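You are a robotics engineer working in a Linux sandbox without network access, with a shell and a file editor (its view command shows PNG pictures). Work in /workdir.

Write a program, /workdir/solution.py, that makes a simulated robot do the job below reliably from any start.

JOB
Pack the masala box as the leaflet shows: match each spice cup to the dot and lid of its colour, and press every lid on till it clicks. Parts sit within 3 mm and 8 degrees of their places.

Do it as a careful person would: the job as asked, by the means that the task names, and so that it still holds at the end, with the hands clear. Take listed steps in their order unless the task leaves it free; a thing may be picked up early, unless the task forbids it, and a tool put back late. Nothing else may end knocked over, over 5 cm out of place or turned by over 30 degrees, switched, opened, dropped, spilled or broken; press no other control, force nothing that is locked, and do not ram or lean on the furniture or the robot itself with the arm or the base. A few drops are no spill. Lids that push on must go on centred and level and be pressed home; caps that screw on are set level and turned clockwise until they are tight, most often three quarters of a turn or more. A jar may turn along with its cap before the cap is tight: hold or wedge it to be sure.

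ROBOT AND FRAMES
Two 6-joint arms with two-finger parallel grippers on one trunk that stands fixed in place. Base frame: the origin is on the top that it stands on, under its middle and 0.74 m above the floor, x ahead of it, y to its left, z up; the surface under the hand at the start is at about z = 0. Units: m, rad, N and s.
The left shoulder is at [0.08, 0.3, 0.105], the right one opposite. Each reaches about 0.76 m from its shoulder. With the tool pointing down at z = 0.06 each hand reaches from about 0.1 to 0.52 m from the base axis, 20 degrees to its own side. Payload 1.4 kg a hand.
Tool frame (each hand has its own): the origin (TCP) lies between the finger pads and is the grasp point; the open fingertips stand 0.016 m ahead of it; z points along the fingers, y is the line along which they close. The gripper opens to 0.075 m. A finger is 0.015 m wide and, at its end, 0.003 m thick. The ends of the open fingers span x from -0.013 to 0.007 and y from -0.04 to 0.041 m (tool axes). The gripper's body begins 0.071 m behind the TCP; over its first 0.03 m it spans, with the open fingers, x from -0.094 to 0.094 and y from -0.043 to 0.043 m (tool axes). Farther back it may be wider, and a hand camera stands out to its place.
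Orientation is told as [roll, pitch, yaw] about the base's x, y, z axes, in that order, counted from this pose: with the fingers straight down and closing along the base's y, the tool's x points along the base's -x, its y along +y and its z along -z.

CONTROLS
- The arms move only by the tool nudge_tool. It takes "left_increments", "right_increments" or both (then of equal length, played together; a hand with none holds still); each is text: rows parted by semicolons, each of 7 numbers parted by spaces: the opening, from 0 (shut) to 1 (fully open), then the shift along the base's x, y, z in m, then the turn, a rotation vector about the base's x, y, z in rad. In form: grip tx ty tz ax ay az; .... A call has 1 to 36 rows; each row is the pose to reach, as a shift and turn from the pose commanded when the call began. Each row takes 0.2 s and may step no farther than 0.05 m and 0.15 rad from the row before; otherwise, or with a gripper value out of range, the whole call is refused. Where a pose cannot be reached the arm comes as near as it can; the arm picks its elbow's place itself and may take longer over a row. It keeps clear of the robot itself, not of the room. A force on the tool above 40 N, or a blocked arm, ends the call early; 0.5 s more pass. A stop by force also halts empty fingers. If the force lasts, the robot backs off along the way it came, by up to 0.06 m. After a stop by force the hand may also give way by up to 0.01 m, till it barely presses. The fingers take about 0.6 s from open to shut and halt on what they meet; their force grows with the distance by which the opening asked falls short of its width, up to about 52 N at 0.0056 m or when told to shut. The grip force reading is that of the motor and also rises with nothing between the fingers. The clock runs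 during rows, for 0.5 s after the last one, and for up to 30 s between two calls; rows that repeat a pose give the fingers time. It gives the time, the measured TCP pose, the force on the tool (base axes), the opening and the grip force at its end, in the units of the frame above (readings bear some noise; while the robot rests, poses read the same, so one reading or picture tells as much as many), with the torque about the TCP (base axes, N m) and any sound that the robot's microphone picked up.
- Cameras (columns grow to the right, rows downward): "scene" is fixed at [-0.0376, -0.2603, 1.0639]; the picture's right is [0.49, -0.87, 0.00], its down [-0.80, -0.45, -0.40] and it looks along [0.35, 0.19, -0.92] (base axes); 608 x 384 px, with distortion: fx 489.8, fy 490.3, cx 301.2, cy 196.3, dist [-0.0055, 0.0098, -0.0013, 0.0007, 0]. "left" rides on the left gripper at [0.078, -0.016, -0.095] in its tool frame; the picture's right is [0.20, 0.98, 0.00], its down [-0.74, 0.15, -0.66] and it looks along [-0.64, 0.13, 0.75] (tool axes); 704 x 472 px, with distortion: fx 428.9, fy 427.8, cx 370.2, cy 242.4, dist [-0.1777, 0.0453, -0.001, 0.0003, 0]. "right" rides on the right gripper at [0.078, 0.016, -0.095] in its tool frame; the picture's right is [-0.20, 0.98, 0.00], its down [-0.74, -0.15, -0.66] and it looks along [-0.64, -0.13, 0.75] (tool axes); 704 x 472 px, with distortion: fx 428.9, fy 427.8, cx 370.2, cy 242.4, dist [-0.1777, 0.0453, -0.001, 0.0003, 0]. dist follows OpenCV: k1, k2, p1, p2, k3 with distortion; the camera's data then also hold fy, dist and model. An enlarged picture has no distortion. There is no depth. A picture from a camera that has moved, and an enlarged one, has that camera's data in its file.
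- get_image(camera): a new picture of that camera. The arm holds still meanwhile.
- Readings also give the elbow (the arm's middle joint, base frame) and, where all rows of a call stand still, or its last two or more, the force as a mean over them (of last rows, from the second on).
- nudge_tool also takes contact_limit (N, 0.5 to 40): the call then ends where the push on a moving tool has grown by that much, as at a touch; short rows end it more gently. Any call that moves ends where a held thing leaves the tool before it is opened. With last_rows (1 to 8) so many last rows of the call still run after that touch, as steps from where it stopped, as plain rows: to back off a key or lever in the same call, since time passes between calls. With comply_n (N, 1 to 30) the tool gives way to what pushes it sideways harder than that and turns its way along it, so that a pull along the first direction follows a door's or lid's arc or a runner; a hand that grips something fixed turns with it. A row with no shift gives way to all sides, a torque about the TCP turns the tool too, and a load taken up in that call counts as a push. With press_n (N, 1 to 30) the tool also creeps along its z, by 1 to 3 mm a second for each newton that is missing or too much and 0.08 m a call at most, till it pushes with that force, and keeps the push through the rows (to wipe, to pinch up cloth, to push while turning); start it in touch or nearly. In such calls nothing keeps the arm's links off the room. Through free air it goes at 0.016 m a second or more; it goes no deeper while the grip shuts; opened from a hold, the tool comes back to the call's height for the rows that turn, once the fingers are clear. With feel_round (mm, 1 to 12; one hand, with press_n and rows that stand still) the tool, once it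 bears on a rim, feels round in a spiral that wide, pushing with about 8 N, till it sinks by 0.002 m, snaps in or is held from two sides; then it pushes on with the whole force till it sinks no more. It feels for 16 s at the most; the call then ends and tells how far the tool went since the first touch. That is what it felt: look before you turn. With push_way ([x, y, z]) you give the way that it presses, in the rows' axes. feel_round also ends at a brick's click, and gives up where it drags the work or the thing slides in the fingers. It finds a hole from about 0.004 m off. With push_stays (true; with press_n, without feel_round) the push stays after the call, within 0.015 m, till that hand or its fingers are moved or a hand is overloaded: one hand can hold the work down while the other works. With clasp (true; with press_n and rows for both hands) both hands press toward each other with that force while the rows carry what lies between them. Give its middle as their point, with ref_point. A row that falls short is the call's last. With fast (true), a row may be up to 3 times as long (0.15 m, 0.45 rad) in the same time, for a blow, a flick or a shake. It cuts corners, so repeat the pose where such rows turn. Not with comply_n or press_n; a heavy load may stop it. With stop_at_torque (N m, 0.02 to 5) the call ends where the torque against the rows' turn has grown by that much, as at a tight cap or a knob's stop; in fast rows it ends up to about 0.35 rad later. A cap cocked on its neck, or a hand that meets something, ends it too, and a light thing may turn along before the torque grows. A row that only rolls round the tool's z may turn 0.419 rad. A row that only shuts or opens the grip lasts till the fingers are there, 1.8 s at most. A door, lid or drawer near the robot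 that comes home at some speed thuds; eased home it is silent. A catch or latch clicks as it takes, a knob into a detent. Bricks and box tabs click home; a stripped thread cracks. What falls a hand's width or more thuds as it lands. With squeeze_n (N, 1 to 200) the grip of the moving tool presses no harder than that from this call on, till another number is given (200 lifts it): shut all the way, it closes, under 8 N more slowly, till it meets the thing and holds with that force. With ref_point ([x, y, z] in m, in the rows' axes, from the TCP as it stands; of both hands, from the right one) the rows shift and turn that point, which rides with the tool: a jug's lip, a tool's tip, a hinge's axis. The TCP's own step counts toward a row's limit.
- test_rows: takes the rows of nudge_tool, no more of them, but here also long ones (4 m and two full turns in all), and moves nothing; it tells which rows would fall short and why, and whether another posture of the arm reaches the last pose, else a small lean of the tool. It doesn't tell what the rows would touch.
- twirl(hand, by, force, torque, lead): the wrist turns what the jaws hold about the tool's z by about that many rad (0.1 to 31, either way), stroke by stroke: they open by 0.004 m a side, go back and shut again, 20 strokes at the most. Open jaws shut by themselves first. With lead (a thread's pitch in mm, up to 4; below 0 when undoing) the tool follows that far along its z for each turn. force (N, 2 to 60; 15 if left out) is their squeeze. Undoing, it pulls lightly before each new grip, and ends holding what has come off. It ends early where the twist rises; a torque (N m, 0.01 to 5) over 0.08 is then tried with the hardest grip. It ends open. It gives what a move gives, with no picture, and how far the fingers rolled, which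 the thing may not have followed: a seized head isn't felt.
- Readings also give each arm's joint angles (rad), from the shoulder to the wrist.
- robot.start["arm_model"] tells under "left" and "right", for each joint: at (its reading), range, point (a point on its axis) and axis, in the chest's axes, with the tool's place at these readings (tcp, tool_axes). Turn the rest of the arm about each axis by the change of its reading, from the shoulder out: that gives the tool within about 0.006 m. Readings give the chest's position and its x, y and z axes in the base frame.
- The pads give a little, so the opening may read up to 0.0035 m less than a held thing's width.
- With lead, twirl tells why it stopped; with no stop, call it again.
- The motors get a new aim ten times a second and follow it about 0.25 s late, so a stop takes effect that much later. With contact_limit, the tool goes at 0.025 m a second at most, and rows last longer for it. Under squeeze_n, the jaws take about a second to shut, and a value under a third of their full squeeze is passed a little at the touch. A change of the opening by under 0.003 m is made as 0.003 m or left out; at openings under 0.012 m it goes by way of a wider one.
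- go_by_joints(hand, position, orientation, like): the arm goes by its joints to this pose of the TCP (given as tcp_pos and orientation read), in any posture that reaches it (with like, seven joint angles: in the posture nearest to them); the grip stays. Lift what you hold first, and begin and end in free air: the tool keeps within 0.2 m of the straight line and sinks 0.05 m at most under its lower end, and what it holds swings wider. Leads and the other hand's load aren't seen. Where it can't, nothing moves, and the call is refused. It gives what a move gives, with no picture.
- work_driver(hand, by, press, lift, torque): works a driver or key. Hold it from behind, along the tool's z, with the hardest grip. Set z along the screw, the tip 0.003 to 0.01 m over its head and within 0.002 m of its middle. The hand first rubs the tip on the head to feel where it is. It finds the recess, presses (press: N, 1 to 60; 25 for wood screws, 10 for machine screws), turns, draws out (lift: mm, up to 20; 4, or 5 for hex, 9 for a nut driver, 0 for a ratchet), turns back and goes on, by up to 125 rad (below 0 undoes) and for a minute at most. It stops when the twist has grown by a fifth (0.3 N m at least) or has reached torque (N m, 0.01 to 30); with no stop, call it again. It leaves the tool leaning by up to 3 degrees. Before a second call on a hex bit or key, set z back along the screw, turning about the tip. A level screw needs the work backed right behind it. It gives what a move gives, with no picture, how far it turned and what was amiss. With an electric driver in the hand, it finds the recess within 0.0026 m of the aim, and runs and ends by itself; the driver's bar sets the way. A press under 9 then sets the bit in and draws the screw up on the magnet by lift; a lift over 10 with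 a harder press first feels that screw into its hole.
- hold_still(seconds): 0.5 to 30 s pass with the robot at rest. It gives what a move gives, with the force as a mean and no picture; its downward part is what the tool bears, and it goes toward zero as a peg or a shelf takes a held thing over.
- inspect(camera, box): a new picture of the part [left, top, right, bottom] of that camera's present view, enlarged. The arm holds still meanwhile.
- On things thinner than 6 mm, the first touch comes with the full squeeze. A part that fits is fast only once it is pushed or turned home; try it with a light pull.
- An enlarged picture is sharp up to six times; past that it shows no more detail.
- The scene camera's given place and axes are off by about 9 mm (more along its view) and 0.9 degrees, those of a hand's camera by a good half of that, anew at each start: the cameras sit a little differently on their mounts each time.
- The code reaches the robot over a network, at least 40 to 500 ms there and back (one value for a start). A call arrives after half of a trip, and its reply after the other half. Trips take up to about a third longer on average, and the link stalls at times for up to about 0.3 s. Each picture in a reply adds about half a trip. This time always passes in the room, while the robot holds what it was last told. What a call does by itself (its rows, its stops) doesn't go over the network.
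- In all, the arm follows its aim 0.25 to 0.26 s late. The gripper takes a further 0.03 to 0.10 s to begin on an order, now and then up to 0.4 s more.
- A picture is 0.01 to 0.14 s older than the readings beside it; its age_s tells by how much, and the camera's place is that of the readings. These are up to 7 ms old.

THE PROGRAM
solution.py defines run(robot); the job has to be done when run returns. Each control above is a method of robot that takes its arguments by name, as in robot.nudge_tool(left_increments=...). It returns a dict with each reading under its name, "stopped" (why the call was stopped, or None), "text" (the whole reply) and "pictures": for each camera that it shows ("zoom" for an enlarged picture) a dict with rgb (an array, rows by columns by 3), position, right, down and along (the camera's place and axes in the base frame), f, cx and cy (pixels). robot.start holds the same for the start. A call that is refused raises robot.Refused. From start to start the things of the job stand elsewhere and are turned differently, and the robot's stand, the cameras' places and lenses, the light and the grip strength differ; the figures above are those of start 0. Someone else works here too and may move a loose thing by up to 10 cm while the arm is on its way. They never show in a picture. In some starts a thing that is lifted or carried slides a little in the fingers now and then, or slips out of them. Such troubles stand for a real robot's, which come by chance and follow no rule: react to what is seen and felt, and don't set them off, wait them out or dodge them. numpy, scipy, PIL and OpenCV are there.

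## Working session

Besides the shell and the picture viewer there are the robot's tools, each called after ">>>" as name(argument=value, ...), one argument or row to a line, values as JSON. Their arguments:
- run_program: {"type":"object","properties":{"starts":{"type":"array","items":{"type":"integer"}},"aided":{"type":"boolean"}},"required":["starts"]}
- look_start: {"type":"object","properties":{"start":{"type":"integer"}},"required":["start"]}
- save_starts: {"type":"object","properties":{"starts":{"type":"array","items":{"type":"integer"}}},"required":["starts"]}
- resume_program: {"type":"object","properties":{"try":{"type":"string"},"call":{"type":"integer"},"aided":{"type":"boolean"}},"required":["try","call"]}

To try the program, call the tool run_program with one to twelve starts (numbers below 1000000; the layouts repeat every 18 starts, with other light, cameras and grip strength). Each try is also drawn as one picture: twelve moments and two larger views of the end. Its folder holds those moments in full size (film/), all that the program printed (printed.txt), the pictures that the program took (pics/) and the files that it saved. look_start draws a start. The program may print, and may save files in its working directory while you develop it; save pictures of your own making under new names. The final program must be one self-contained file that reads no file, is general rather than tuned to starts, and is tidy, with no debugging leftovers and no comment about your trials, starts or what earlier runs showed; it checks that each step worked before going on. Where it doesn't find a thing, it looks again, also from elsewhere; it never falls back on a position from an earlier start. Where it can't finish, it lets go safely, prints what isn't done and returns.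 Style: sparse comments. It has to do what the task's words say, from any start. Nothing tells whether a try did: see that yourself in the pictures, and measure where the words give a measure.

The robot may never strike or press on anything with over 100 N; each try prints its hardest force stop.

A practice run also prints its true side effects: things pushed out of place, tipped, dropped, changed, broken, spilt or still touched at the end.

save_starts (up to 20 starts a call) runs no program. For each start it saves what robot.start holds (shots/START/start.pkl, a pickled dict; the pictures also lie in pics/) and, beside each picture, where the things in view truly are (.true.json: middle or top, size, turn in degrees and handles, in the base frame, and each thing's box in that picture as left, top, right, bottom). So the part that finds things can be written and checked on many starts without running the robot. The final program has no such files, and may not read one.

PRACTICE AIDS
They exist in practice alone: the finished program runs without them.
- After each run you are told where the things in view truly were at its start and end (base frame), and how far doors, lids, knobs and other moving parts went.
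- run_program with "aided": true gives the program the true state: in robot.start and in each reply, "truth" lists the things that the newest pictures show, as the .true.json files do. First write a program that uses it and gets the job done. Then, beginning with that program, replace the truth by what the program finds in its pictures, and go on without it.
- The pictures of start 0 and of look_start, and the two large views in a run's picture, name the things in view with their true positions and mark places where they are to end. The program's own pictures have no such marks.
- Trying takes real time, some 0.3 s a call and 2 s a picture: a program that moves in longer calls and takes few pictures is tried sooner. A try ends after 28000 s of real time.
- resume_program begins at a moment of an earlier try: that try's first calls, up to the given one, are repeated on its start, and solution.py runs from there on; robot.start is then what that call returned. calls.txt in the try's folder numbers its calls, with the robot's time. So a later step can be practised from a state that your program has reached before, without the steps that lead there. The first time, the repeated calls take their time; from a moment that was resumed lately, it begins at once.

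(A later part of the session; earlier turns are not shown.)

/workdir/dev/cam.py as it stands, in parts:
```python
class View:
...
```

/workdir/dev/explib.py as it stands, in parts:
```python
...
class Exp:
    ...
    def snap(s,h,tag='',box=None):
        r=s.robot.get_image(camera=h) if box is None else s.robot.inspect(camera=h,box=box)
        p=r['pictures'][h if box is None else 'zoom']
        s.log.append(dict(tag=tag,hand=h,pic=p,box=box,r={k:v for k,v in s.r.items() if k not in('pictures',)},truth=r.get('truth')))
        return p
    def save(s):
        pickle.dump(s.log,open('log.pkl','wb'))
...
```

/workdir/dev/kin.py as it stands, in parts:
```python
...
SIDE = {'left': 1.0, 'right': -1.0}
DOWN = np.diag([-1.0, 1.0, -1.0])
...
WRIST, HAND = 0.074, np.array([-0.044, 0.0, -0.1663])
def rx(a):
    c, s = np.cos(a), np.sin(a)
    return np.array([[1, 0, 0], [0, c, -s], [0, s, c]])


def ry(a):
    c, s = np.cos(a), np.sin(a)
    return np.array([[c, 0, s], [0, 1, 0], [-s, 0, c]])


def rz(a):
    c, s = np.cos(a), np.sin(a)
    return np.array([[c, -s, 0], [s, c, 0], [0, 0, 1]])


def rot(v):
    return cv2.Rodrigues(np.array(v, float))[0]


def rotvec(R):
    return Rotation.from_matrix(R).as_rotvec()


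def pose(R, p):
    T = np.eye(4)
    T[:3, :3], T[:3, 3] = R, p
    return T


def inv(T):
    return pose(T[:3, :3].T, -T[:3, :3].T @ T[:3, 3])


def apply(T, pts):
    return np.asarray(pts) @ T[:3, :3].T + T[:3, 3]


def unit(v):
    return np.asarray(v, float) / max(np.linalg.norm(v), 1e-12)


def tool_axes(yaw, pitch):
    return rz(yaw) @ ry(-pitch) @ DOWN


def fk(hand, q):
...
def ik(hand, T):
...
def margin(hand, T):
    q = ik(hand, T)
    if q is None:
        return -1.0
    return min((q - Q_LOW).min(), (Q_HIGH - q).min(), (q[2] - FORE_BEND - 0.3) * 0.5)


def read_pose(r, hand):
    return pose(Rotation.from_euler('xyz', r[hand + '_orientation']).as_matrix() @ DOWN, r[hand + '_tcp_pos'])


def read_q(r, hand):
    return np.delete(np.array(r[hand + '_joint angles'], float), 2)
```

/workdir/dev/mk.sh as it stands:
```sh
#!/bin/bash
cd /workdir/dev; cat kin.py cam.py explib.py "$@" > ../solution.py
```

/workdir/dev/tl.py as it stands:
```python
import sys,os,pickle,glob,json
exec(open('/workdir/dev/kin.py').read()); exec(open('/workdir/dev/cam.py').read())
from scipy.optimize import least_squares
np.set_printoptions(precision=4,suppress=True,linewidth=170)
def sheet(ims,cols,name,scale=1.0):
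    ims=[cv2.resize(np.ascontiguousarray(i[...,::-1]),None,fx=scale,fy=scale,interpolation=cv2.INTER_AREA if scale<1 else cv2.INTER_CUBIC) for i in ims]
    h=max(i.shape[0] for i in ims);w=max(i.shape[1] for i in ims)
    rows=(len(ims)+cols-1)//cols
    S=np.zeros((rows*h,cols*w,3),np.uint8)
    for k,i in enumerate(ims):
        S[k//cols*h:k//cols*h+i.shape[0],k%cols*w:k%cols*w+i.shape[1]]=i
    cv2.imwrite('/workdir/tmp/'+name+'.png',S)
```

```bash
cd /workdir
cat > dev/e4.py <<'E'
FINGER=np.array([[0.016,-0.004,0.003],[0,-0.020,0.006],[-0.012,-0.030,0.008],[-0.032,-0.052,0.017],[-0.048,-0.096,0.027]])
def hull(w):
    P=[[x,s*(w/2+t*k),z] for z,xb,t in FINGER for x in (0.007,xb) for s in (1,-1) for k in (0,1)]
    return np.array(P+[[0.095,0,-0.11],[0.084,0,-0.094],[-0.12,0,-0.15],[-0.13,0,-0.2]])
H=hull(0.075)
def wristco(h,T):
    R=T[:3,:3]@DOWN; w=T[:3,3]-R@HAND-[0.06,0.3*SIDE[h],0]
    az=np.arctan2(w[1],w[0]); e=Rotation.from_matrix(rz(-az)@R).as_euler('ZYX')
    return np.r_[np.hypot(*w[:2]),az,w[2],e]
def fromco(h,c):
    R=rz(c[1]+c[3])@ry(c[4])@rx(c[5])
    return pose(R@DOWN,[0.06+c[0]*np.cos(c[1]),0.3*SIDE[h]+c[0]*np.sin(c[1]),c[2]]+R@HAND)
def run(robot):
    e=Exp(robot); cmd={}; J=[]
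    X0={'left':pose(rot([-0.5992,-0.4877,1.3036]),[0.078,-0.016,-0.095]),'right':pose(rot([-0.5148,-0.6326,1.69]),[0.078,0.016,-0.095])}
    seen={}
    def note(r):
        for t in r.get('truth') or []: seen[(t['name'],tuple(t['centre']))]=t
    note(robot.start)
    sp=[t for t in seen.values() if t['name']=='spice spoon']
    s0=robot.start['pictures']['scene']['position']
    BOX={}
    box=np.array(BOXES[min(BOXES,key=lambda k:min(np.abs(np.array(k)-t['centre'][:2]).sum() for t in seen.values() if t['name']=='masala box lid'))])
    def ok(h,T,zmin):
        P=apply(T,H)
        return margin(h,T)>0.06 and P[:,2].min()>zmin and (P[:,0]-0.52*np.minimum(P[:,2],0.27)).max()<box[0]+0.09 and P[:,0].min()>0.12
    def travel(h,T):
        qa,qb=ik(h,cmd[h]),ik(h,T)
        a,b=wristco(h,cmd[h]),wristco(h,T)
        for f in (lambda u:fromco(h,a+(b-a)*u),lambda u:fk(h,qa+(qb-qa)*u)):
            if min(margin(h,f(u)) for u in np.linspace(0,1,9)[1:])>0.01: break
        S=[f(u) for u in np.linspace(0,1,11)]
        n=int(np.ceil(max(max(np.linalg.norm(p[:3,3]-q[:3,3])/0.045,np.linalg.norm(rotvec(p[:3,:3]@q[:3,:3].T))/0.14) for p,q in zip(S,S[1:]))*10))
        n=min(max(n,1),36); C=cmd[h]
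        R=[[1,*(f(k/n)[:3,3]-C[:3,3]),*rotvec(f(k/n)[:3,:3]@C[:3,:3].T)] for k in range(1,n+1)]
        e.r=robot.nudge_tool(**{h+'_increments':'; '.join(' '.join('%.5f'%x for x in r) for r in R)})
        ex=[l for l in e.r['text'].split('\n') if not l.startswith(('left_','right_','chest','clock')) and 'joints allow' not in l]
        if ex or e.r['stopped']: print('  !',e.r['stopped'],ex)
        cmd[h]=T; r1=e.r; e.r=robot.hold_still(seconds=0.5)
        J.append((h,ik(h,f((n-1)/n)),qb,ik(h,read_pose(r1,h)),ik(h,read_pose(e.r,h)),read_q(e.r,h),e.r[h+'_ft_force']))
    def aim(h,target,dist,slant,zmin,spin=None):
        ray=X0[h][:3,:3]@unit([0,-0.17,1]); out=[]
        az=np.arctan2(target[1]-0.3*SIDE[h],target[0]-0.06); q0=ik(h,cmd[h])
        for yaw in np.arange(-1.75,1.8,0.25):
            for p in np.arange(-0.4,0.7,0.1):
              for roll in (0,0.2,-0.2):
               for k in (1,0.85,1.15,1.4):
                R=tool_axes(az+yaw,p)@rx(roll); a=R@ray
                T=pose(R,target-a*dist*k-R@X0[h][:3,3])
                if ok(h,T,zmin): out.append((abs(np.arccos(-a[2])-slant)+abs(k-1)+0.3*abs(roll)+(0.05*np.abs(ik(h,T)-q0).max() if spin is None else abs(yaw-spin)*0.5),len(out),T,np.arccos(-a[2]),k))
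        if not out: print('no view',h,target); return False
        c,_,T,sl,k=min(out); print(h,np.round(target,2),'slant',round(np.degrees(sl)),k,np.round(T[:3,3],2),np.round(ik(h,T),2))
        travel(h,T); return True
    for h in SIDE:
        T=e.T(h); p=T[:3,3]; az=np.arctan2(p[1]-0.3*SIDE[h],p[0]-0.06)
        T=pose(tool_axes(az,0.2),p+[0,0,0.04]); 
        e.r=robot.go_by_joints(hand=h,position=list(T[:3,3]),orientation=list(Rotation.from_matrix(T[:3,:3]@DOWN).as_euler('xyz'))); cmd[h]=T
    def park(h): travel(h,pose(tool_axes(0.7*SIDE[h],0.15),[0.26,0.47*SIDE[h],0.17]))
    park('left')
    for h in ['right','left']:
        for dx,dy in [(-0.17,-0.3),(0.02,-0.3),(-0.17,-0.08),(-0.17,0.12),(0.02,0.15),(0.02,0.33),(-0.17,0.33)]:
            t=box+[dx,dy,0.02]
            if (t[1]>0)==(h=='left') and aim(h,t,0.33,0.45,0.125): e.snap(h,'survey')
        for spin in (-1.2,0,1.2):
            if aim(h,box+[0,0,0.02],0.22,0.6,0.09,spin): e.snap(h,'box')
        for l in e.log: note(l)
        mine=[t for t in seen.values() if (t['centre'][1]>0)==(h=='left') and t['name'] not in('masala box','spice parts board')]
        mine.sort(key=lambda t:-t['tilt']-20*('salt' in t['name'] or 'must' in t['name'] or 'box' in t['name'] or 'spoon' in t['name']))
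        for t in sorted(mine[:5],key=lambda t:t['centre'][1]):
            if aim(h,np.array(t['centre']),0.2 if 'box' not in t['name'] else 0.25,0.7,0.115 if h=='right' else 0.085): e.snap(h,'near '+t['name'])
        park(h)
    e.log.append(dict(tag='meta',J=J,box=box,things=list(seen.values())))
    for l in e.log:
        if 'pic' in l: l['pic']=dict(l['pic'],rgb=cv2.imencode('.png',l['pic']['rgb'])[1])
    e.save()
E
python3 - <<'E'
import json
B={}
for i in range(18):
    T={t['name']:t for c in ['scene','left','right'] for t in json.load(open(f'/workdir/shots/{i}/pics/000_{c}.true.json'))['things']}
    by={0:(.43,-.07),4:(.43,-.07),14:(.43,-.07),16:(.43,-.07),17:(.43,-.07),2:(.38,-.02),9:(.38,-.02),3:(.43,-.02),5:(.43,-.12),6:(.38,-.12),8:(.43,.23)}.get(i,(.43,-.17))
    B[tuple(T['masala box lid']['centre'][:2])]=(*by,0.0)
print(len(B)); open('/workdir/dev/boxes.py','w').write('BOXES='+repr(B)+'\n')
E
dev/mk.sh boxes.py e4.py
```

```text
18
```

>>> run_program(
  starts=[0,11],
  aided=true,
)

```text
start 0: the program ran to its end; ended at 100 s after 77 calls; force stops 0; side effects: none; picture: runs/007_start0/film.png
truly, at the start (base frame, m): turmeric cup middle [0.495, 0.119, 0.03], turned -111.0 degrees; chilli cup middle [0.354, 0.342, 0.026], turned 5.0 degrees; fennel cup middle [0.303, 0.238, 0.03], turned 50.0 degrees; salt cup middle [0.402, 0.075, 0.03], turned 14.0 degrees; mustard cup middle [0.534, 0.294, 0.03], turned -78.0 degrees; cumin cup middle [0.486, 0.22, 0.03], turned 98.0 degrees; coriander cup middle [0.205, 0.335, 0.025], turned 128.0 degrees; spice spoon middle [0.271, -0.43, 0.059], turned -90.0 degrees; spice cup lid middle [0.265, -0.07, 0.025], turned -90.0 degrees; spice cup lid middle [0.223, 0.141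, 0.025], turned -78.0 degrees; spice cup lid middle [0.26, -0.21, 0.025], turned -131.0 degrees; spice cup lid middle [0.214, -0.405, 0.024], turned -172.0 degrees; spice cup lid middle [0.32, 0.093, 0.025], turned -172.0 degrees; spice cup lid middle [0.214, 0.237, 0.024], turned 101.0 degrees; spice cup lid middle [0.265, 0.018, 0.025], turned -90.0 degrees; masala box lid middle [0.428, -0.35, 0.042], turned -90.0 degrees
truly, at the end (base frame, m): turmeric cup middle [0.495, 0.119, 0.03], turned -111.0 degrees; chilli cup middle [0.354, 0.342, 0.026], turned 5.0 degrees; fennel cup middle [0.303, 0.238, 0.03], turned 50.0 degrees; salt cup middle [0.402, 0.075, 0.03], turned 14.0 degrees; mustard cup middle [0.534, 0.294, 0.03], turned -78.0 degrees; cumin cup middle [0.486, 0.22, 0.03], turned 98.0 degrees; coriander cup middle [0.205, 0.335, 0.025], turned 128.0 degrees; spice spoon middle [0.271, -0.43, 0.059], turned -90.0 degrees; spice cup lid middle [0.265, -0.07, 0.025], turned -90.0 degrees; spice cup lid middle [0.223, 0.141, 0.025], turned -78.0 degrees; spice cup lid middle [0.26, -0.21, 0.025], turned -131.0 degrees; spice cup lid middle [0.32, 0.093, 0.025], turned -172.0 degrees; spice cup lid middle [0.214, 0.237, 0.024], turned 101.0 degrees; spice cup lid middle [0.265, 0.018, 0.025], turned -90.0 degrees; masala box lid middle [0.428, -0.35, 0.042], turned -90.0 degrees; spice parts board middle [0.38, -0.07, 0.017], turned -90.0 degrees
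right [ 0.26 -0.37  0.02] slant 25 0.85 [ 0.23 -0.32  0.17] [-0.53 -0.36  1.97  1.45  1.36  0.83]
right [ 0.45 -0.37  0.02] slant 25 1 [ 0.46 -0.3   0.21] [-0.12  0.29  1.17  1.46  1.52  1.82]
right [ 0.26 -0.15  0.02] slant 25 1 [ 0.21 -0.09  0.21] [ 0.74 -0.27  1.74  1.46  1.53  1.86]
right [ 0.43 -0.07  0.02] slant 37 1 [ 0.39 -0.04  0.11] [0.6  0.65 1.01 1.43 1.66 1.04]
right [ 0.43 -0.07  0.02] slant 37 1 [ 0.39 -0.09  0.11] [0.57 0.56 1.15 1.33 1.57 0.02]
right [ 0.43 -0.07  0.02] slant 37 1 [ 0.43 -0.11  0.11] [ 0.53  0.61  1.07  1.43  1.47 -1.28]
right [ 0.27 -0.43  0.06] slant 37 1 [ 0.24 -0.42  0.13] [-0.54 -0.14  1.92  1.27  1.55 -0.23]
right [ 0.21 -0.4   0.02] slant 42 1.4 [ 0.2  -0.31  0.15] [-0.2  -0.68  2.16  1.43  1.73  1.36]
right [ 0.43 -0.35  0.04] slant 43 1 [ 0.38 -0.3   0.15] [-0.01  0.16  1.54  1.28  1.69  0.61]
right [ 0.26 -0.21  0.02] slant 43 1.4 [ 0.19 -0.28  0.15] [ 0.23 -0.52  2.08  1.43  1.44 -0.68]
right [ 0.26 -0.07  0.02] slant 43 1.4 [ 0.25 -0.16  0.15] [ 0.65 -0.14  1.82  1.34  1.41 -0.93]
left [0.26 0.05 0.02] slant 25 1 [0.2  0.01 0.21] [ 0.97 -0.02  1.52  1.42  1.53  1.84]
left [0.45 0.08 0.02] slant 26 1 [0.44 0.16 0.21] [ 0.53  0.31  1.18  1.42  1.73 -1.77]
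left [0.45 0.26 0.02] slant 26 1 [0.4  0.31 0.21] [ 0.2   0.12  1.41  1.44  1.8  -1.44]
left [0.26 0.26 0.02] slant 26 0.85 [0.22 0.3  0.17] [ 0.52 -0.53  2.1   1.46  1.83 -1.21]
left [ 0.43 -0.07  0.02] slant 35 1.15 [ 0.42 -0.01  0.14] [ 0.82  0.77  0.73  1.45  1.64 -1.22]
left [ 0.43 -0.07  0.02] slant 43 1.15 [ 0.37 -0.03  0.13] [0.81 0.78 0.71 1.45 1.58 0.02]
left [ 0.43 -0.07  0.02] slant 42 1.15 [ 0.36 -0.09  0.13] [0.88 0.76 0.76 1.38 1.72 1.31]
left [0.4  0.08 0.03] slant 37 1 [0.39 0.05 0.1 ] [0.59 0.57 1.16 1.4  1.67 1.51]
left [0.21 0.24 0.02] slant 43 1.15 [0.2  0.18 0.12] [ 0.67 -0.35  2.13  1.41  1.77  1.78]
left [0.53 0.29 0.03] slant 43 1.15 [0.49 0.26 0.12] [0.08 0.63 0.98 1.36 1.68 0.56]
left [0.2  0.34 0.02] slant 43 1.15 [0.21 0.28 0.12] [ 0.09 -0.48  2.2   1.42  1.77  1.58]
left [0.35 0.34 0.03] slant 31 1 [0.37 0.32 0.1 ] [-0.21  0.11  1.8   1.23  1.57  1.68]

start 11: the program ran to its end; ended at 108 s after 77 calls; force stops 0; side effects: none; picture: runs/007_start11/film.png
truly, at the start (base frame, m): chilli cup middle [0.397, 0.227, 0.03], turned 17.0 degrees; fennel cup middle [0.484, 0.094, 0.03], turned -180.0 degrees; salt cup middle [0.4, 0.0, 0.03], turned -90.0 degrees; mustard cup middle [0.521, 0.19, 0.03], turned -159.0 degrees; cumin cup middle [0.305, 0.0, 0.03], turned -90.0 degrees; coriander cup middle [0.403, 0.076, 0.03], turned -97.0 degrees; spice spoon middle [0.271, -0.53, 0.059], turned -90.0 degrees; spice cup lid middle [0.259, -0.13, 0.025], turned 52.0 degrees; spice cup lid middle [0.29, 0.122, 0.025], turned -118.0 degrees; spice cup lid middle [0.32, -0.352, 0.025], turned 178.0 degrees; spice cup lid middle [0.214, -0.482, 0.023], turned -81.0 degrees; spice cup lid middle [0.229, -0.31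, 0.025], turned 90.0 degrees; spice cup lid middle [0.224, 0.224, 0.021], turned 48.0 degrees; spice cup lid middle [0.209, -0.017, 0.022], turned 115.0 degrees; masala box lid middle [0.45, -0.548, 0.041], turned -158.0 degrees; masala box middle [0.43, -0.184, 0.032], turned -90.0 degrees
truly, at the end (base frame, m): turmeric cup middle [0.495, 0.0, 0.03], turned -90.0 degrees; chilli cup middle [0.397, 0.227, 0.03], turned 17.0 degrees; fennel cup middle [0.484, 0.094, 0.03], turned -180.0 degrees; mustard cup middle [0.521, 0.19, 0.03], turned -159.0 degrees; cumin cup middle [0.305, 0.0, 0.03], turned -90.0 degrees; coriander cup middle [0.403, 0.076, 0.03], turned -97.0 degrees; spice spoon middle [0.271, -0.53, 0.059], turned -90.0 degrees; spice cup lid middle [0.29, 0.122, 0.025], turned -118.0 degrees; spice cup lid middle [0.32, -0.352, 0.025], turned 178.0 degrees; spice cup lid middle [0.213, -0.482, 0.023], turned -81.0 degrees; spice cup lid middle [0.229, -0.31, 0.025], turned 90.0 degrees; spice cup lid middle [0.224, 0.224, 0.021], turned 48.0 degrees; spice cup lid middle [0.209, -0.017, 0.022], turned 115.0 degrees; masala box lid middle [0.459, -0.628, 0.038], turned -155.0 degrees; spice parts board middle [0.38, -0.17, 0.017], turned -90.0 degrees; masala box middle [0.43, -0.184, 0.032], turned -90.0 degrees
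right [ 0.26 -0.47  0.02] slant 25 1 [ 0.29 -0.4   0.21] [-0.67 -0.24  1.71  1.47  1.47  1.56]
right [ 0.45 -0.47  0.02] slant 26 1 [ 0.38 -0.49  0.21] [-0.33  0.26  1.24  1.47  1.8  -1.45]
right [ 0.26 -0.25  0.02] slant 26 0.85 [ 0.24 -0.3   0.17] [ 0.44 -0.6   2.13  1.41  1.77 -1.59]
right [ 0.26 -0.05  0.02] slant 30 1 [ 0.28 -0.14  0.21] [ 0.87 -0.17  1.69  1.43  1.68 -1.54]
right [ 0.45 -0.02  0.02] slant 22 1 [ 0.44 -0.08  0.22] [ 0.73  0.44  1.02  1.46  1.85 -1.71]
right [ 0.43 -0.17  0.02] slant 37 1 [ 0.41 -0.13  0.11] [0.38 0.47 1.29 1.35 1.67 1.29]
right [ 0.43 -0.17  0.02] slant 37 1 [ 0.39 -0.18  0.11] [0.36 0.37 1.43 1.24 1.57 0.02]
right [ 0.43 -0.17  0.02] slant 37 1 [ 0.42 -0.21  0.11] [ 0.3   0.41  1.37  1.33  1.47 -1.28]
right [ 0.45 -0.55  0.04] slant 43 1 [ 0.38 -0.53  0.15] [-0.62  0.49  1.11  1.38  1.47 -0.54]
right [ 0.27 -0.53  0.06] slant 37 1 [ 0.24 -0.53  0.13] [-0.83  0.11  1.67  1.31  1.49 -1.  ]
right [ 0.21 -0.48  0.02] slant 43 1.4 [ 0.19 -0.39  0.15] [-0.66 -0.45  2.05  1.36  1.66  0.45]
right [ 0.21 -0.02  0.02] slant 43 1.4 [ 0.22 -0.11  0.15] [ 0.9  -0.09  1.8   1.32  1.41 -0.92]
right [0.4  0.   0.03] slant 43 1.4 [ 0.36 -0.08  0.16] [ 0.65  0.38  1.23  1.37  1.46 -0.56]
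left [0.45 0.16 0.02] slant 26 1 [0.41 0.23 0.21] [ 0.43  0.21  1.3   1.46  1.8  -1.45]
left [0.26 0.16 0.02] slant 26 0.85 [0.29 0.21 0.17] [ 0.64 -0.16  1.81  1.47  1.67 -1.72]
left [ 0.43 -0.17  0.02] slant 56 1.4 [ 0.43 -0.03  0.14] [ 0.71  0.66  0.9   1.23  1.28 -1.11]
left [ 0.43 -0.17  0.02] slant 54 1.15 [ 0.36 -0.1   0.11] [0.93 0.78 0.8  1.16 1.58 0.02]
left [ 0.43 -0.17  0.02] slant 54 1.15 [ 0.35 -0.12  0.11] [0.99 0.85 0.67 1.24 1.7  0.31]
left [0.4  0.08 0.03] slant 37 1 [0.37 0.07 0.1 ] [0.59 0.53 1.23 1.31 1.64 0.76]
left [0.48 0.09 0.03] slant 43 1.15 [0.43 0.08 0.12] [0.52 0.62 1.01 1.35 1.68 0.56]
left [0.52 0.19 0.03] slant 43 1.15 [0.47 0.17 0.12] [0.3  0.63 0.98 1.36 1.68 0.56]
left [0.22 0.22 0.02] slant 43 1.15 [0.2  0.17 0.11] [ 0.69 -0.3   2.11  1.37  1.77  1.76]
left [0.4  0.23 0.03] slant 37 1 [0.39 0.2  0.1 ] [0.23 0.28 1.57 1.25 1.67 1.26]
```

```bash
ls /workdir/runs
```

```text
002_start6
003_start6
004_start9
005_start8
006_start12
007_start0
007_start11
```

```bash
cd /workdir; sed -i "s/; print(h,np.round(target,2),'slant'.*$//" dev/e4.py; dev/mk.sh boxes.py e4.py; cat > dev/a6.py <<'E'
exec(open('/workdir/dev/tl.py').read())
for f in sorted(glob.glob('/workdir/runs/00[78]*/log.pkl')):
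    L=pickle.load(open(f,'rb')); J=L[-1]['J']
    for h in SIDE:
        A=np.array([j[1:6] for j in J if j[0]==h]); d=np.sign(A[:,1]-A[:,0]); e=(A[:,3]-A[:,1])*1e3
        big=abs(A[:,1]-A[:,0])>0.003
        co=[np.polyfit(d[big[:,j],j],e[big[:,j],j],1) for j in range(6)]
        print(f[14:25],h[0],'slope',np.round([c[0] for c in co],1),'off',np.round([c[1] for c in co],1),'res',np.round([np.std((e[:,j]-np.polyval(co[j],d[:,j]))[big[:,j]]) for j in range(6)],1),'creep',((A[:,3]-A[:,2])*1e3).std(0).round(1))
    X0={'left':pose(rot([-0.5992,-0.4877,1.3036]),[0.078,-0.016,-0.095]),'right':pose(rot([-0.5148,-0.6326,1.69]),[0.078,0.016,-0.095])}
    for h in SIDE:
        x=[]
        for l in L[:-1]:
            if l['hand']==h:
                l['pic']['rgb']=np.zeros((2,2,3)); a=inv(read_pose(l['r'],h))@View(l['pic']).T; x.append(np.r_[a[:3,3],rotvec(a[:3,:3])])
        print('   X',np.mean(x,0).round(5),np.std(x,0).round(5))
E
python3 dev/a6.py
```

```text
007_start0/ l slope [-0.7 -3.  -3.  -2.5 -5.5 -5.5] off [-1.6 -1.4  3.1 -1.8 -0.4 -1.2] res [4.3 2.7 3.8 3.7 2.5 4.4] creep [1.1 2.3 2.7 1.3 1.7 1.8]
007_start0/ r slope [-1.4 -0.8 -0.6 -4.8 -3.5 -3.3] off [-0.9 -0.6 -0.4  0.7 -1.4 -1.5] res [1.9 3.  4.8 4.  1.7 3.1] creep [1.1 1.6 1.9 1.5 0.9 1.4]
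   X [ 0.0778 -0.0162 -0.0941 -0.5995 -0.4884  1.3034] [0.0003 0.0003 0.0002 0.0015 0.0014 0.0009]
   X [ 0.0775  0.0156 -0.0953 -0.5152 -0.6333  1.6894] [0.001  0.0008 0.0002 0.0018 0.001  0.0009]
007_start11 l slope [ 0.1 -1.2 -2.7 -2.4 -3.8 -6.5] off [ 1.3 -2.5  2.1  1.5  0.7  2.9] res [4.  3.7 5.4 2.2 2.9 3.9] creep [0.9 1.  4.4 2.1 1.3 1.3]
007_start11 r slope [ 0.8 -2.5 -2.3 -4.5 -3.7 -4.9] off [ 0.9 -0.1 -0.8  1.8 -0.5  0.9] res [2.2 3.7 5.9 4.8 2.6 3.8] creep [0.5 1.5 2.2 1.4 1.1 0.5]
   X [ 0.0778 -0.0161 -0.0939 -0.5997 -0.4888  1.3038] [0.0003 0.0003 0.0001 0.0019 0.0011 0.0009]
   X [ 0.0785  0.0163 -0.0955 -0.5144 -0.6331  1.6898] [0.0011 0.0015 0.0003 0.0017 0.0012 0.0006]
```

>>> run_program(
  starts=[2,3,4,5,8,10,13,15],
  aided=true,
)

```text
start 2: the program ran to its end; ended at 102 s after 65 calls; force stops 0; side effects: none; picture: runs/008_start2/film.png
truly, at the start (base frame, m): turmeric cup middle [0.45, 0.129, 0.03], turned 11.0 degrees; chilli cup middle [0.341, 0.393, 0.026], turned -153.0 degrees; fennel cup middle [0.433, 0.219, 0.03], turned 79.0 degrees; salt cup middle [0.363, 0.138, 0.03], turned 89.0 degrees; mustard cup middle [0.472, 0.302, 0.03], turned -134.0 degrees; cumin cup middle [0.16, 0.241, 0.027], turned 4.0 degrees; coriander cup middle [0.252, 0.258, 0.03], turned 169.0 degrees; spice spoon middle [0.221, -0.38, 0.059], turned -90.0 degrees; spice cup lid middle [0.186, -0.013, 0.025], turned -11.0 degrees; spice cup lid middle [0.172, 0.161, 0.025], turned 176.0 degrees; spice cup lid middle [0.157, -0.21, 0.021], turned -143.0 degrees; spice cup lid middle [0.19, -0.312, 0.025], turned -2.0 degrees; spice cup lid middle [0.215, -0.11, 0.025], turned -90.0 degrees; spice cup lid middle [0.187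, 0.366, 0.024], turned -42.0 degrees; spice cup lid middle [0.215, 0.068, 0.025], turned -90.0 degrees; masala box lid middle [0.378, -0.3, 0.042], turned -90.0 degrees
truly, at the end (base frame, m): turmeric cup middle [0.45, 0.129, 0.03], turned 11.0 degrees; chilli cup middle [0.341, 0.393, 0.026], turned -153.0 degrees; fennel cup middle [0.433, 0.219, 0.03], turned 79.0 degrees; salt cup middle [0.363, 0.138, 0.03], turned 89.0 degrees; mustard cup middle [0.472, 0.302, 0.03], turned -134.0 degrees; cumin cup middle [0.16, 0.241, 0.027], turned 4.0 degrees; coriander cup middle [0.252, 0.258, 0.03], turned 169.0 degrees; spice cup lid middle [0.186, -0.013, 0.025], turned -11.0 degrees; spice cup lid middle [0.172, 0.161, 0.025], turned 176.0 degrees; spice cup lid middle [0.157, -0.21, 0.021], turned -143.0 degrees; spice cup lid middle [0.19, -0.312, 0.025], turned -2.0 degrees; spice cup lid middle [0.215, -0.11, 0.025], turned -90.0 degrees; spice cup lid middle [0.187, 0.366, 0.024], turned -42.0 degrees; spice cup lid middle [0.215, 0.068, 0.025], turned -90.0 degrees; masala box lid middle [0.378, -0.3, 0.042], turned -90.0 degrees; ghee pot middle [0.155, -0.875, 0.021], turned -90.0 degrees
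no view right [ 0.21 -0.32  0.02]
no view right [ 0.19  -0.312  0.025]
no view right [ 0.157 -0.21   0.021]
no view left [0.21 0.31 0.02]

start 3: the program ran to its end; ended at 99 s after 77 calls; force stops 0; side effects: none; picture: runs/008_start3/film.png
truly, at the start (base frame, m): turmeric cup middle [0.495, 0.15, 0.03], turned -90.0 degrees; chilli cup middle [0.204, 0.387, 0.025], turned 92.0 degrees; fennel cup middle [0.549, 0.316, 0.027], turned -167.0 degrees; salt cup middle [0.4, 0.15, 0.03], turned -90.0 degrees; mustard cup middle [0.285, 0.379, 0.03], turned -77.0 degrees; cumin cup middle [0.408, 0.375, 0.03], turned -87.0 degrees; coriander cup middle [0.4, 0.24, 0.03], turned -90.0 degrees; spice spoon middle [0.271, -0.38, 0.059], turned -90.0 degrees; spice cup lid middle [0.265, -0.02, 0.025], turned -90.0 degrees; spice cup lid middle [0.206, 0.181, 0.021], turned 60.0 degrees; spice cup lid middle [0.244, -0.258, 0.025], turned 78.0 degrees; spice cup lid middle [0.21, -0.39, 0.022], turned -18.0 degrees; spice cup lid middle [0.374, -0.208, 0.025], turned -79.0 degrees; spice cup lid middle [0.305, 0.236, 0.025], turned -95.0 degrees; spice cup lid middle [0.207, 0.089, 0.021], turned -10.0 degrees; masala box lid middle [0.409, -0.399, 0.042], turned 94.0 degrees
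truly, at the end (base frame, m): turmeric cup middle [0.495, 0.15, 0.03], turned -90.0 degrees; chilli cup middle [0.204, 0.387, 0.025], turned 92.0 degrees; fennel cup middle [0.549, 0.316, 0.027], turned -167.0 degrees; salt cup middle [0.4, 0.15, 0.03], turned -90.0 degrees; mustard cup middle [0.285, 0.379, 0.03], turned -77.0 degrees; cumin cup middle [0.408, 0.375, 0.03], turned -87.0 degrees; coriander cup middle [0.4, 0.24, 0.03], turned -90.0 degrees; spice cup lid middle [0.265, -0.02, 0.025], turned -90.0 degrees; spice cup lid middle [0.206, 0.181, 0.021], turned 60.0 degrees; spice cup lid middle [0.21, -0.39, 0.022], turned -18.0 degrees; spice cup lid middle [0.374, -0.208, 0.025], turned -79.0 degrees; spice cup lid middle [0.305, 0.236, 0.025], turned -95.0 degrees; spice cup lid middle [0.207, 0.089, 0.021], turned -10.0 degrees; masala box lid middle [0.409, -0.399, 0.042], turned 94.0 degrees; ghee pot middle [0.205, -0.875, 0.021], turned -90.0 degrees

start 4: the program ran to its end; ended at 97 s after 77 calls; force stops 0; side effects: none; picture: runs/008_start4/film.png
truly, at the start (base frame, m): turmeric cup middle [0.479, 0.091, 0.03], turned -170.0 degrees; chilli cup middle [0.421, 0.327, 0.03], turned -94.0 degrees; fennel cup middle [0.495, 0.19, 0.03], turned -90.0 degrees; salt cup middle [0.4, 0.1, 0.03], turned -90.0 degrees; mustard cup middle [0.528, 0.259, 0.03], turned 8.0 degrees; cumin cup middle [0.298, 0.157, 0.03], turned 89.0 degrees; spice spoon middle [0.271, -0.43, 0.059], turned -90.0 degrees; spice cup lid middle [0.267, -0.047, 0.025], turned -93.0 degrees; spice cup lid middle [0.401, 0.19, 0.025], turned -44.0 degrees; spice cup lid middle [0.214, -0.241, 0.023], turned -160.0 degrees; spice cup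 lid middle [0.262, -0.373, 0.025], turned 5.0 degrees; spice cup lid middle [0.265, -0.16, 0.025], turned -90.0 degrees; spice cup lid middle [0.273, 0.336, 0.024], turned -58.0 degrees; spice cup lid middle [0.206, 0.239, 0.021], turned 20.0 degrees; masala box lid middle [0.463, -0.449, 0.04], turned -162.0 degrees; masala box middle [0.43, -0.084, 0.032], turned -90.0 degrees
truly, at the end (base frame, m): turmeric cup middle [0.479, 0.091, 0.03], turned -170.0 degrees; chilli cup middle [0.421, 0.327, 0.03], turned -94.0 degrees; mustard cup middle [0.528, 0.259, 0.03], turned 8.0 degrees; cumin cup middle [0.298, 0.157, 0.03], turned 89.0 degrees; coriander cup middle [0.21, 0.106, 0.027], turned 121.0 degrees; spice spoon middle [0.271, -0.43, 0.059], turned -90.0 degrees; spice cup lid middle [0.401, 0.19, 0.025], turned -44.0 degrees; spice cup lid middle [0.214, -0.241, 0.023], turned -160.0 degrees; spice cup lid middle [0.262, -0.373, 0.025], turned 5.0 degrees; spice cup lid middle [0.273, 0.336, 0.024], turned -58.0 degrees; spice cup lid middle [0.206, 0.239, 0.021], turned 20.0 degrees; masala box lid middle [0.463, -0.449, 0.04], turned -162.0 degrees; spice parts board middle [0.38, -0.07, 0.017], turned -90.0 degrees

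start 5: the program ran to its end; ended at 105 s after 77 calls; force stops 0; side effects: none; picture: runs/008_start5/film.png
truly, at the start (base frame, m): turmeric cup middle [0.495, 0.05, 0.03], turned -90.0 degrees; chilli cup middle [0.433, 0.257, 0.03], turned -50.0 degrees; fennel cup middle [0.204, 0.113, 0.025], turned -141.0 degrees; salt cup middle [0.413, 0.056, 0.03], turned 115.0 degrees; mustard cup middle [0.538, 0.256, 0.03], turned 5.0 degrees; cumin cup middle [0.319, 0.122, 0.03], turned 107.0 degrees; coriander cup middle [0.4, 0.14, 0.03], turned -90.0 degrees; spice spoon middle [0.271, -0.48, 0.059], turned -90.0 degrees; spice cup lid middle [0.265, -0.12, 0.025], turned -90.0 degrees; spice cup lid middle [0.503, 0.16, 0.025], turned -16.0 degrees; spice cup lid middle [0.265, -0.3, 0.025], turned -90.0 degrees; spice cup lid middle [0.21, -0.521, 0.019], turned 91.0 degrees; spice cup lid middle [0.265, -0.21, 0.025], turned -90.0 degrees; spice cup lid middle [0.247, 0.208, 0.025], turned -89.0 degrees; spice cup lid middle [0.278, -0.011, 0.025], turned 100.0 degrees; masala box lid middle [0.428, -0.4, 0.042], turned -90.0 degrees
truly, at the end (base frame, m): turmeric cup middle [0.495, 0.05, 0.03], turned -90.0 degrees; chilli cup middle [0.433, 0.257, 0.03], turned -50.0 degrees; fennel cup middle [0.204, 0.113, 0.025], turned -141.0 degrees; salt cup middle [0.413, 0.056, 0.03], turned 115.0 degrees; mustard cup middle [0.538, 0.256, 0.03], turned 5.0 degrees; cumin cup middle [0.319, 0.122, 0.03], turned 107.0 degrees; coriander cup middle [0.4, 0.14, 0.03], turned -90.0 degrees; spice spoon middle [0.271, -0.48, 0.059], turned -90.0 degrees; spice cup lid middle [0.503, 0.16, 0.025], turned -16.0 degrees; spice cup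 lid middle [0.265, -0.3, 0.025], turned -90.0 degrees; spice cup lid middle [0.21, -0.521, 0.019], turned 91.0 degrees; spice cup lid middle [0.265, -0.21, 0.025], turned -90.0 degrees; spice cup lid middle [0.247, 0.208, 0.025], turned -89.0 degrees; spice cup lid middle [0.278, -0.011, 0.025], turned 100.0 degrees; masala box lid middle [0.428, -0.4, 0.042], turned -90.0 degrees; spice parts board middle [0.38, -0.12, 0.017], turned -90.0 degrees

start 8: the program ran to its end; ended at 94 s after 71 calls; force stops 0; side effects: none; picture: runs/008_start8/film.png
truly, at the start (base frame, m): turmeric cup middle [0.495, 0.4, 0.03], turned -90.0 degrees; chilli cup middle [0.4, 0.58, 0.03], turned -90.0 degrees; fennel cup middle [0.495, 0.49, 0.03], turned -90.0 degrees; salt cup middle [0.4, 0.4, 0.03], turned -90.0 degrees; mustard cup middle [0.495, 0.58, 0.03], turned -90.0 degrees; cumin cup middle [0.203, 0.509, 0.025], turned 76.0 degrees; coriander cup middle [0.407, 0.51, 0.03], turned 5.0 degrees; spice spoon middle [0.271, -0.13, 0.059], turned -90.0 degrees; spice cup lid middle [0.249, 0.291, 0.025], turned 49.0 degrees; spice cup lid middle [0.313, 0.478, 0.025], turned -172.0 degrees; spice cup lid middle [0.265, 0.05, 0.025], turned -90.0 degrees; spice cup lid middle [0.228, -0.029, 0.025], turned 1.0 degrees; spice cup lid middle [0.273, 0.151, 0.025], turned 83.0 degrees; spice cup lid middle [0.313, 0.588, 0.025], turned -98.0 degrees; spice cup lid middle [0.207, 0.398, 0.021], turned 80.0 degrees; masala box lid middle [0.448, -0.119, 0.042], turned 6.0 degrees
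truly, at the end (base frame, m): turmeric cup middle [0.495, 0.4, 0.03], turned -90.0 degrees; chilli cup middle [0.4, 0.58, 0.03], turned -90.0 degrees; fennel cup middle [0.495, 0.49, 0.03], turned -90.0 degrees; salt cup middle [0.4, 0.4, 0.03], turned -90.0 degrees; mustard cup middle [0.495, 0.58, 0.03], turned -90.0 degrees; cumin cup middle [0.203, 0.509, 0.025], turned 76.0 degrees; coriander cup middle [0.407, 0.51, 0.03], turned 5.0 degrees; spice spoon middle [0.271, -0.13, 0.059], turned -90.0 degrees; spice cup lid middle [0.249, 0.291, 0.025], turned 49.0 degrees; spice cup lid middle [0.313, 0.478, 0.025], turned -172.0 degrees; spice cup lid middle [0.265, 0.05, 0.025], turned -90.0 degrees; spice cup lid middle [0.228, -0.029, 0.025], turned 1.0 degrees; spice cup lid middle [0.273, 0.151, 0.025], turned 83.0 degrees; spice cup lid middle [0.313, 0.588, 0.025], turned -98.0 degrees; spice cup lid middle [0.207, 0.398, 0.021], turned 80.0 degrees; masala box lid middle [0.448, -0.119, 0.042], turned 6.0 degrees

start 10: the program ran to its end; ended at 98 s after 77 calls; force stops 0; side effects: none; picture: runs/008_start10/film.png
truly, at the start (base frame, m): turmeric cup middle [0.505, 0.017, 0.03], turned 8.0 degrees; chilli cup middle [0.206, 0.113, 0.026], turned -101.0 degrees; fennel cup middle [0.479, 0.122, 0.03], turned 81.0 degrees; salt cup middle [0.4, 0.0, 0.03], turned -90.0 degrees; mustard cup middle [0.514, 0.209, 0.03], turned 149.0 degrees; cumin cup middle [0.236, 0.008, 0.03], turned -42.0 degrees; coriander cup middle [0.377, 0.171, 0.03], turned 35.0 degrees; spice cup lid middle [0.265, -0.17, 0.025], turned -90.0 degrees; spice cup lid middle [0.37, 0.073, 0.025], turned 9.0 degrees; spice cup lid middle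 [0.258, -0.368, 0.025], turned 0.0 degrees; spice cup lid middle [0.276, -0.456, 0.025], turned -46.0 degrees; spice cup lid middle [0.265, -0.26, 0.025], turned -90.0 degrees; spice cup lid middle [0.245, 0.243, 0.021], turned 98.0 degrees; spice cup lid middle [0.325, -0.017, 0.025], turned 98.0 degrees; masala box lid middle [0.451, -0.535, 0.041], turned 175.0 degrees; masala box middle [0.43, -0.184, 0.032], turned -90.0 degrees
truly, at the end (base frame, m): turmeric cup middle [0.505, 0.017, 0.03], turned 8.0 degrees; chilli cup middle [0.206, 0.113, 0.026], turned -101.0 degrees; fennel cup middle [0.479, 0.122, 0.03], turned 81.0 degrees; salt cup middle [0.4, 0.0, 0.03], turned -90.0 degrees; mustard cup middle [0.514, 0.209, 0.03], turned 149.0 degrees; cumin cup middle [0.236, 0.008, 0.03], turned -42.0 degrees; coriander cup middle [0.377, 0.171, 0.03], turned 35.0 degrees; spice spoon middle [0.271, -0.53, 0.059], turned -90.0 degrees; spice cup lid middle [0.265, -0.17, 0.025], turned -90.0 degrees; spice cup lid middle [0.37, 0.073, 0.025], turned 9.0 degrees; spice cup lid middle [0.258, -0.368, 0.025], turned 0.0 degrees; spice cup lid middle [0.276, -0.456, 0.025], turned -46.0 degrees; spice cup lid middle [0.265, -0.26, 0.025], turned -90.0 degrees; spice cup lid middle [0.245, 0.243, 0.021], turned 98.0 degrees; spice cup lid middle [0.325, -0.017, 0.025], turned 98.0 degrees; masala box lid middle [0.451, -0.535, 0.041], turned 175.0 degrees

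start 13: the program ran to its end; ended at 111 s after 77 calls; force stops 0; side effects: none; picture: runs/008_start13/film.png
truly, at the start (base frame, m): turmeric cup middle [0.495, 0.0, 0.03], turned -90.0 degrees; chilli cup middle [0.364, 0.169, 0.03], turned 25.0 degrees; fennel cup middle [0.495, 0.09, 0.03], turned -90.0 degrees; salt cup middle [0.414, -0.02, 0.03], turned -139.0 degrees; mustard cup middle [0.449, 0.177, 0.03], turned -75.0 degrees; cumin cup middle [0.235, 0.016, 0.03], turned 11.0 degrees; coriander cup middle [0.235, 0.145, 0.03], turned 32.0 degrees; spice cup lid middle [0.265, -0.17, 0.025], turned -90.0 degrees; spice cup lid middle [0.535, 0.234, 0.02], turned -112.0 degrees; spice cup lid middle [0.265, -0.35, 0.025], turned -90.0 degrees; spice cup lid middle [0.307, -0.43, 0.025], turned 172.0 degrees; spice cup lid middle [0.287, -0.265, 0.025], turned 91.0 degrees; spice cup lid middle [0.236, 0.242, 0.02], turned -100.0 degrees; spice cup lid middle [0.231, -0.077, 0.025], turned -22.0 degrees; masala box lid middle [0.468, -0.523, 0.041], turned -95.0 degrees; masala box middle [0.43, -0.184, 0.032], turned -90.0 degrees
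truly, at the end (base frame, m): turmeric cup middle [0.495, 0.0, 0.03], turned -90.0 degrees; chilli cup middle [0.364, 0.169, 0.03], turned 25.0 degrees; fennel cup middle [0.495, 0.09, 0.03], turned -90.0 degrees; salt cup middle [0.414, -0.02, 0.03], turned -139.0 degrees; mustard cup middle [0.449, 0.177, 0.03], turned -75.0 degrees; cumin cup middle [0.235, 0.016, 0.03], turned 11.0 degrees; coriander cup middle [0.235, 0.145, 0.03], turned 32.0 degrees; spice spoon middle [0.271, -0.53, 0.059], turned -90.0 degrees; spice cup lid middle [0.265, -0.17, 0.025], turned -90.0 degrees; spice cup lid middle [0.535, 0.234, 0.02], turned -112.0 degrees; spice cup lid middle [0.265, -0.35, 0.025], turned -90.0 degrees; spice cup lid middle [0.307, -0.43, 0.025], turned 172.0 degrees; spice cup lid middle [0.287, -0.265, 0.025], turned 91.0 degrees; spice cup lid middle [0.236, 0.242, 0.02], turned -100.0 degrees; spice cup lid middle [0.231, -0.077, 0.025], turned -22.0 degrees; masala box lid middle [0.468, -0.523, 0.041], turned -95.0 degrees

start 15: the program ran to its end; ended at 104 s after 77 calls; force stops 0; side effects: none; picture: runs/008_start15/film.png
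truly, at the start (base frame, m): chilli cup middle [0.332, 0.015, 0.03], turned -93.0 degrees; fennel cup middle [0.475, 0.156, 0.03], turned 154.0 degrees; mustard cup middle [0.21, 0.123, 0.027], turned 5.0 degrees; cumin cup middle [0.257, -0.003, 0.03], turned -80.0 degrees; coriander cup middle [0.4, 0.09, 0.03], turned -90.0 degrees; spice spoon middle [0.271, -0.53, 0.059], turned -90.0 degrees; spice cup lid middle [0.265, -0.17, 0.025], turned -90.0 degrees; spice cup lid middle [0.309, 0.111, 0.025], turned 131.0 degrees; spice cup lid middle [0.367, -0.357, 0.025], turned -73.0 degrees; spice cup lid middle [0.227, -0.464, 0.025], turned -29.0 degrees; spice cup lid middle [0.265, -0.26, 0.025], turned -90.0 degrees; spice cup lid middle [0.244, 0.238, 0.022], turned -158.0 degrees; spice cup lid middle [0.25, -0.09, 0.025], turned 111.0 degrees; masala box lid middle [0.432, -0.538, 0.042], turned -5.0 degrees; masala box middle [0.43, -0.184, 0.032], turned -90.0 degrees; spice parts board middle [0.38, -0.17, 0.017], turned -90.0 degrees
truly, at the end (base frame, m): turmeric cup middle [0.482, 0.011, 0.03], turned 138.0 degrees; chilli cup middle [0.332, 0.015, 0.03], turned -93.0 degrees; fennel cup middle [0.475, 0.156, 0.03], turned 154.0 degrees; salt cup middle [0.4, 0.0, 0.03], turned -90.0 degrees; mustard cup middle [0.21, 0.123, 0.027], turned 5.0 degrees; cumin cup middle [0.257, -0.003, 0.03], turned -80.0 degrees; spice spoon middle [0.271, -0.53, 0.059], turned -90.0 degrees; spice cup lid middle [0.265, -0.17, 0.025], turned -90.0 degrees; spice cup lid middle [0.309, 0.111, 0.025], turned 131.0 degrees; spice cup lid middle [0.367, -0.357, 0.025], turned -73.0 degrees; spice cup lid middle [0.227, -0.464, 0.025], turned -29.0 degrees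; spice cup lid middle [0.265, -0.26, 0.025], turned -90.0 degrees; spice cup lid middle [0.244, 0.238, 0.022], turned -158.0 degrees; spice cup lid middle [0.25, -0.09, 0.025], turned 111.0 degrees; masala box lid middle [0.432, -0.538, 0.042], turned -5.0 degrees; spice parts board middle [0.38, -0.17, 0.017], turned -90.0 degrees
```

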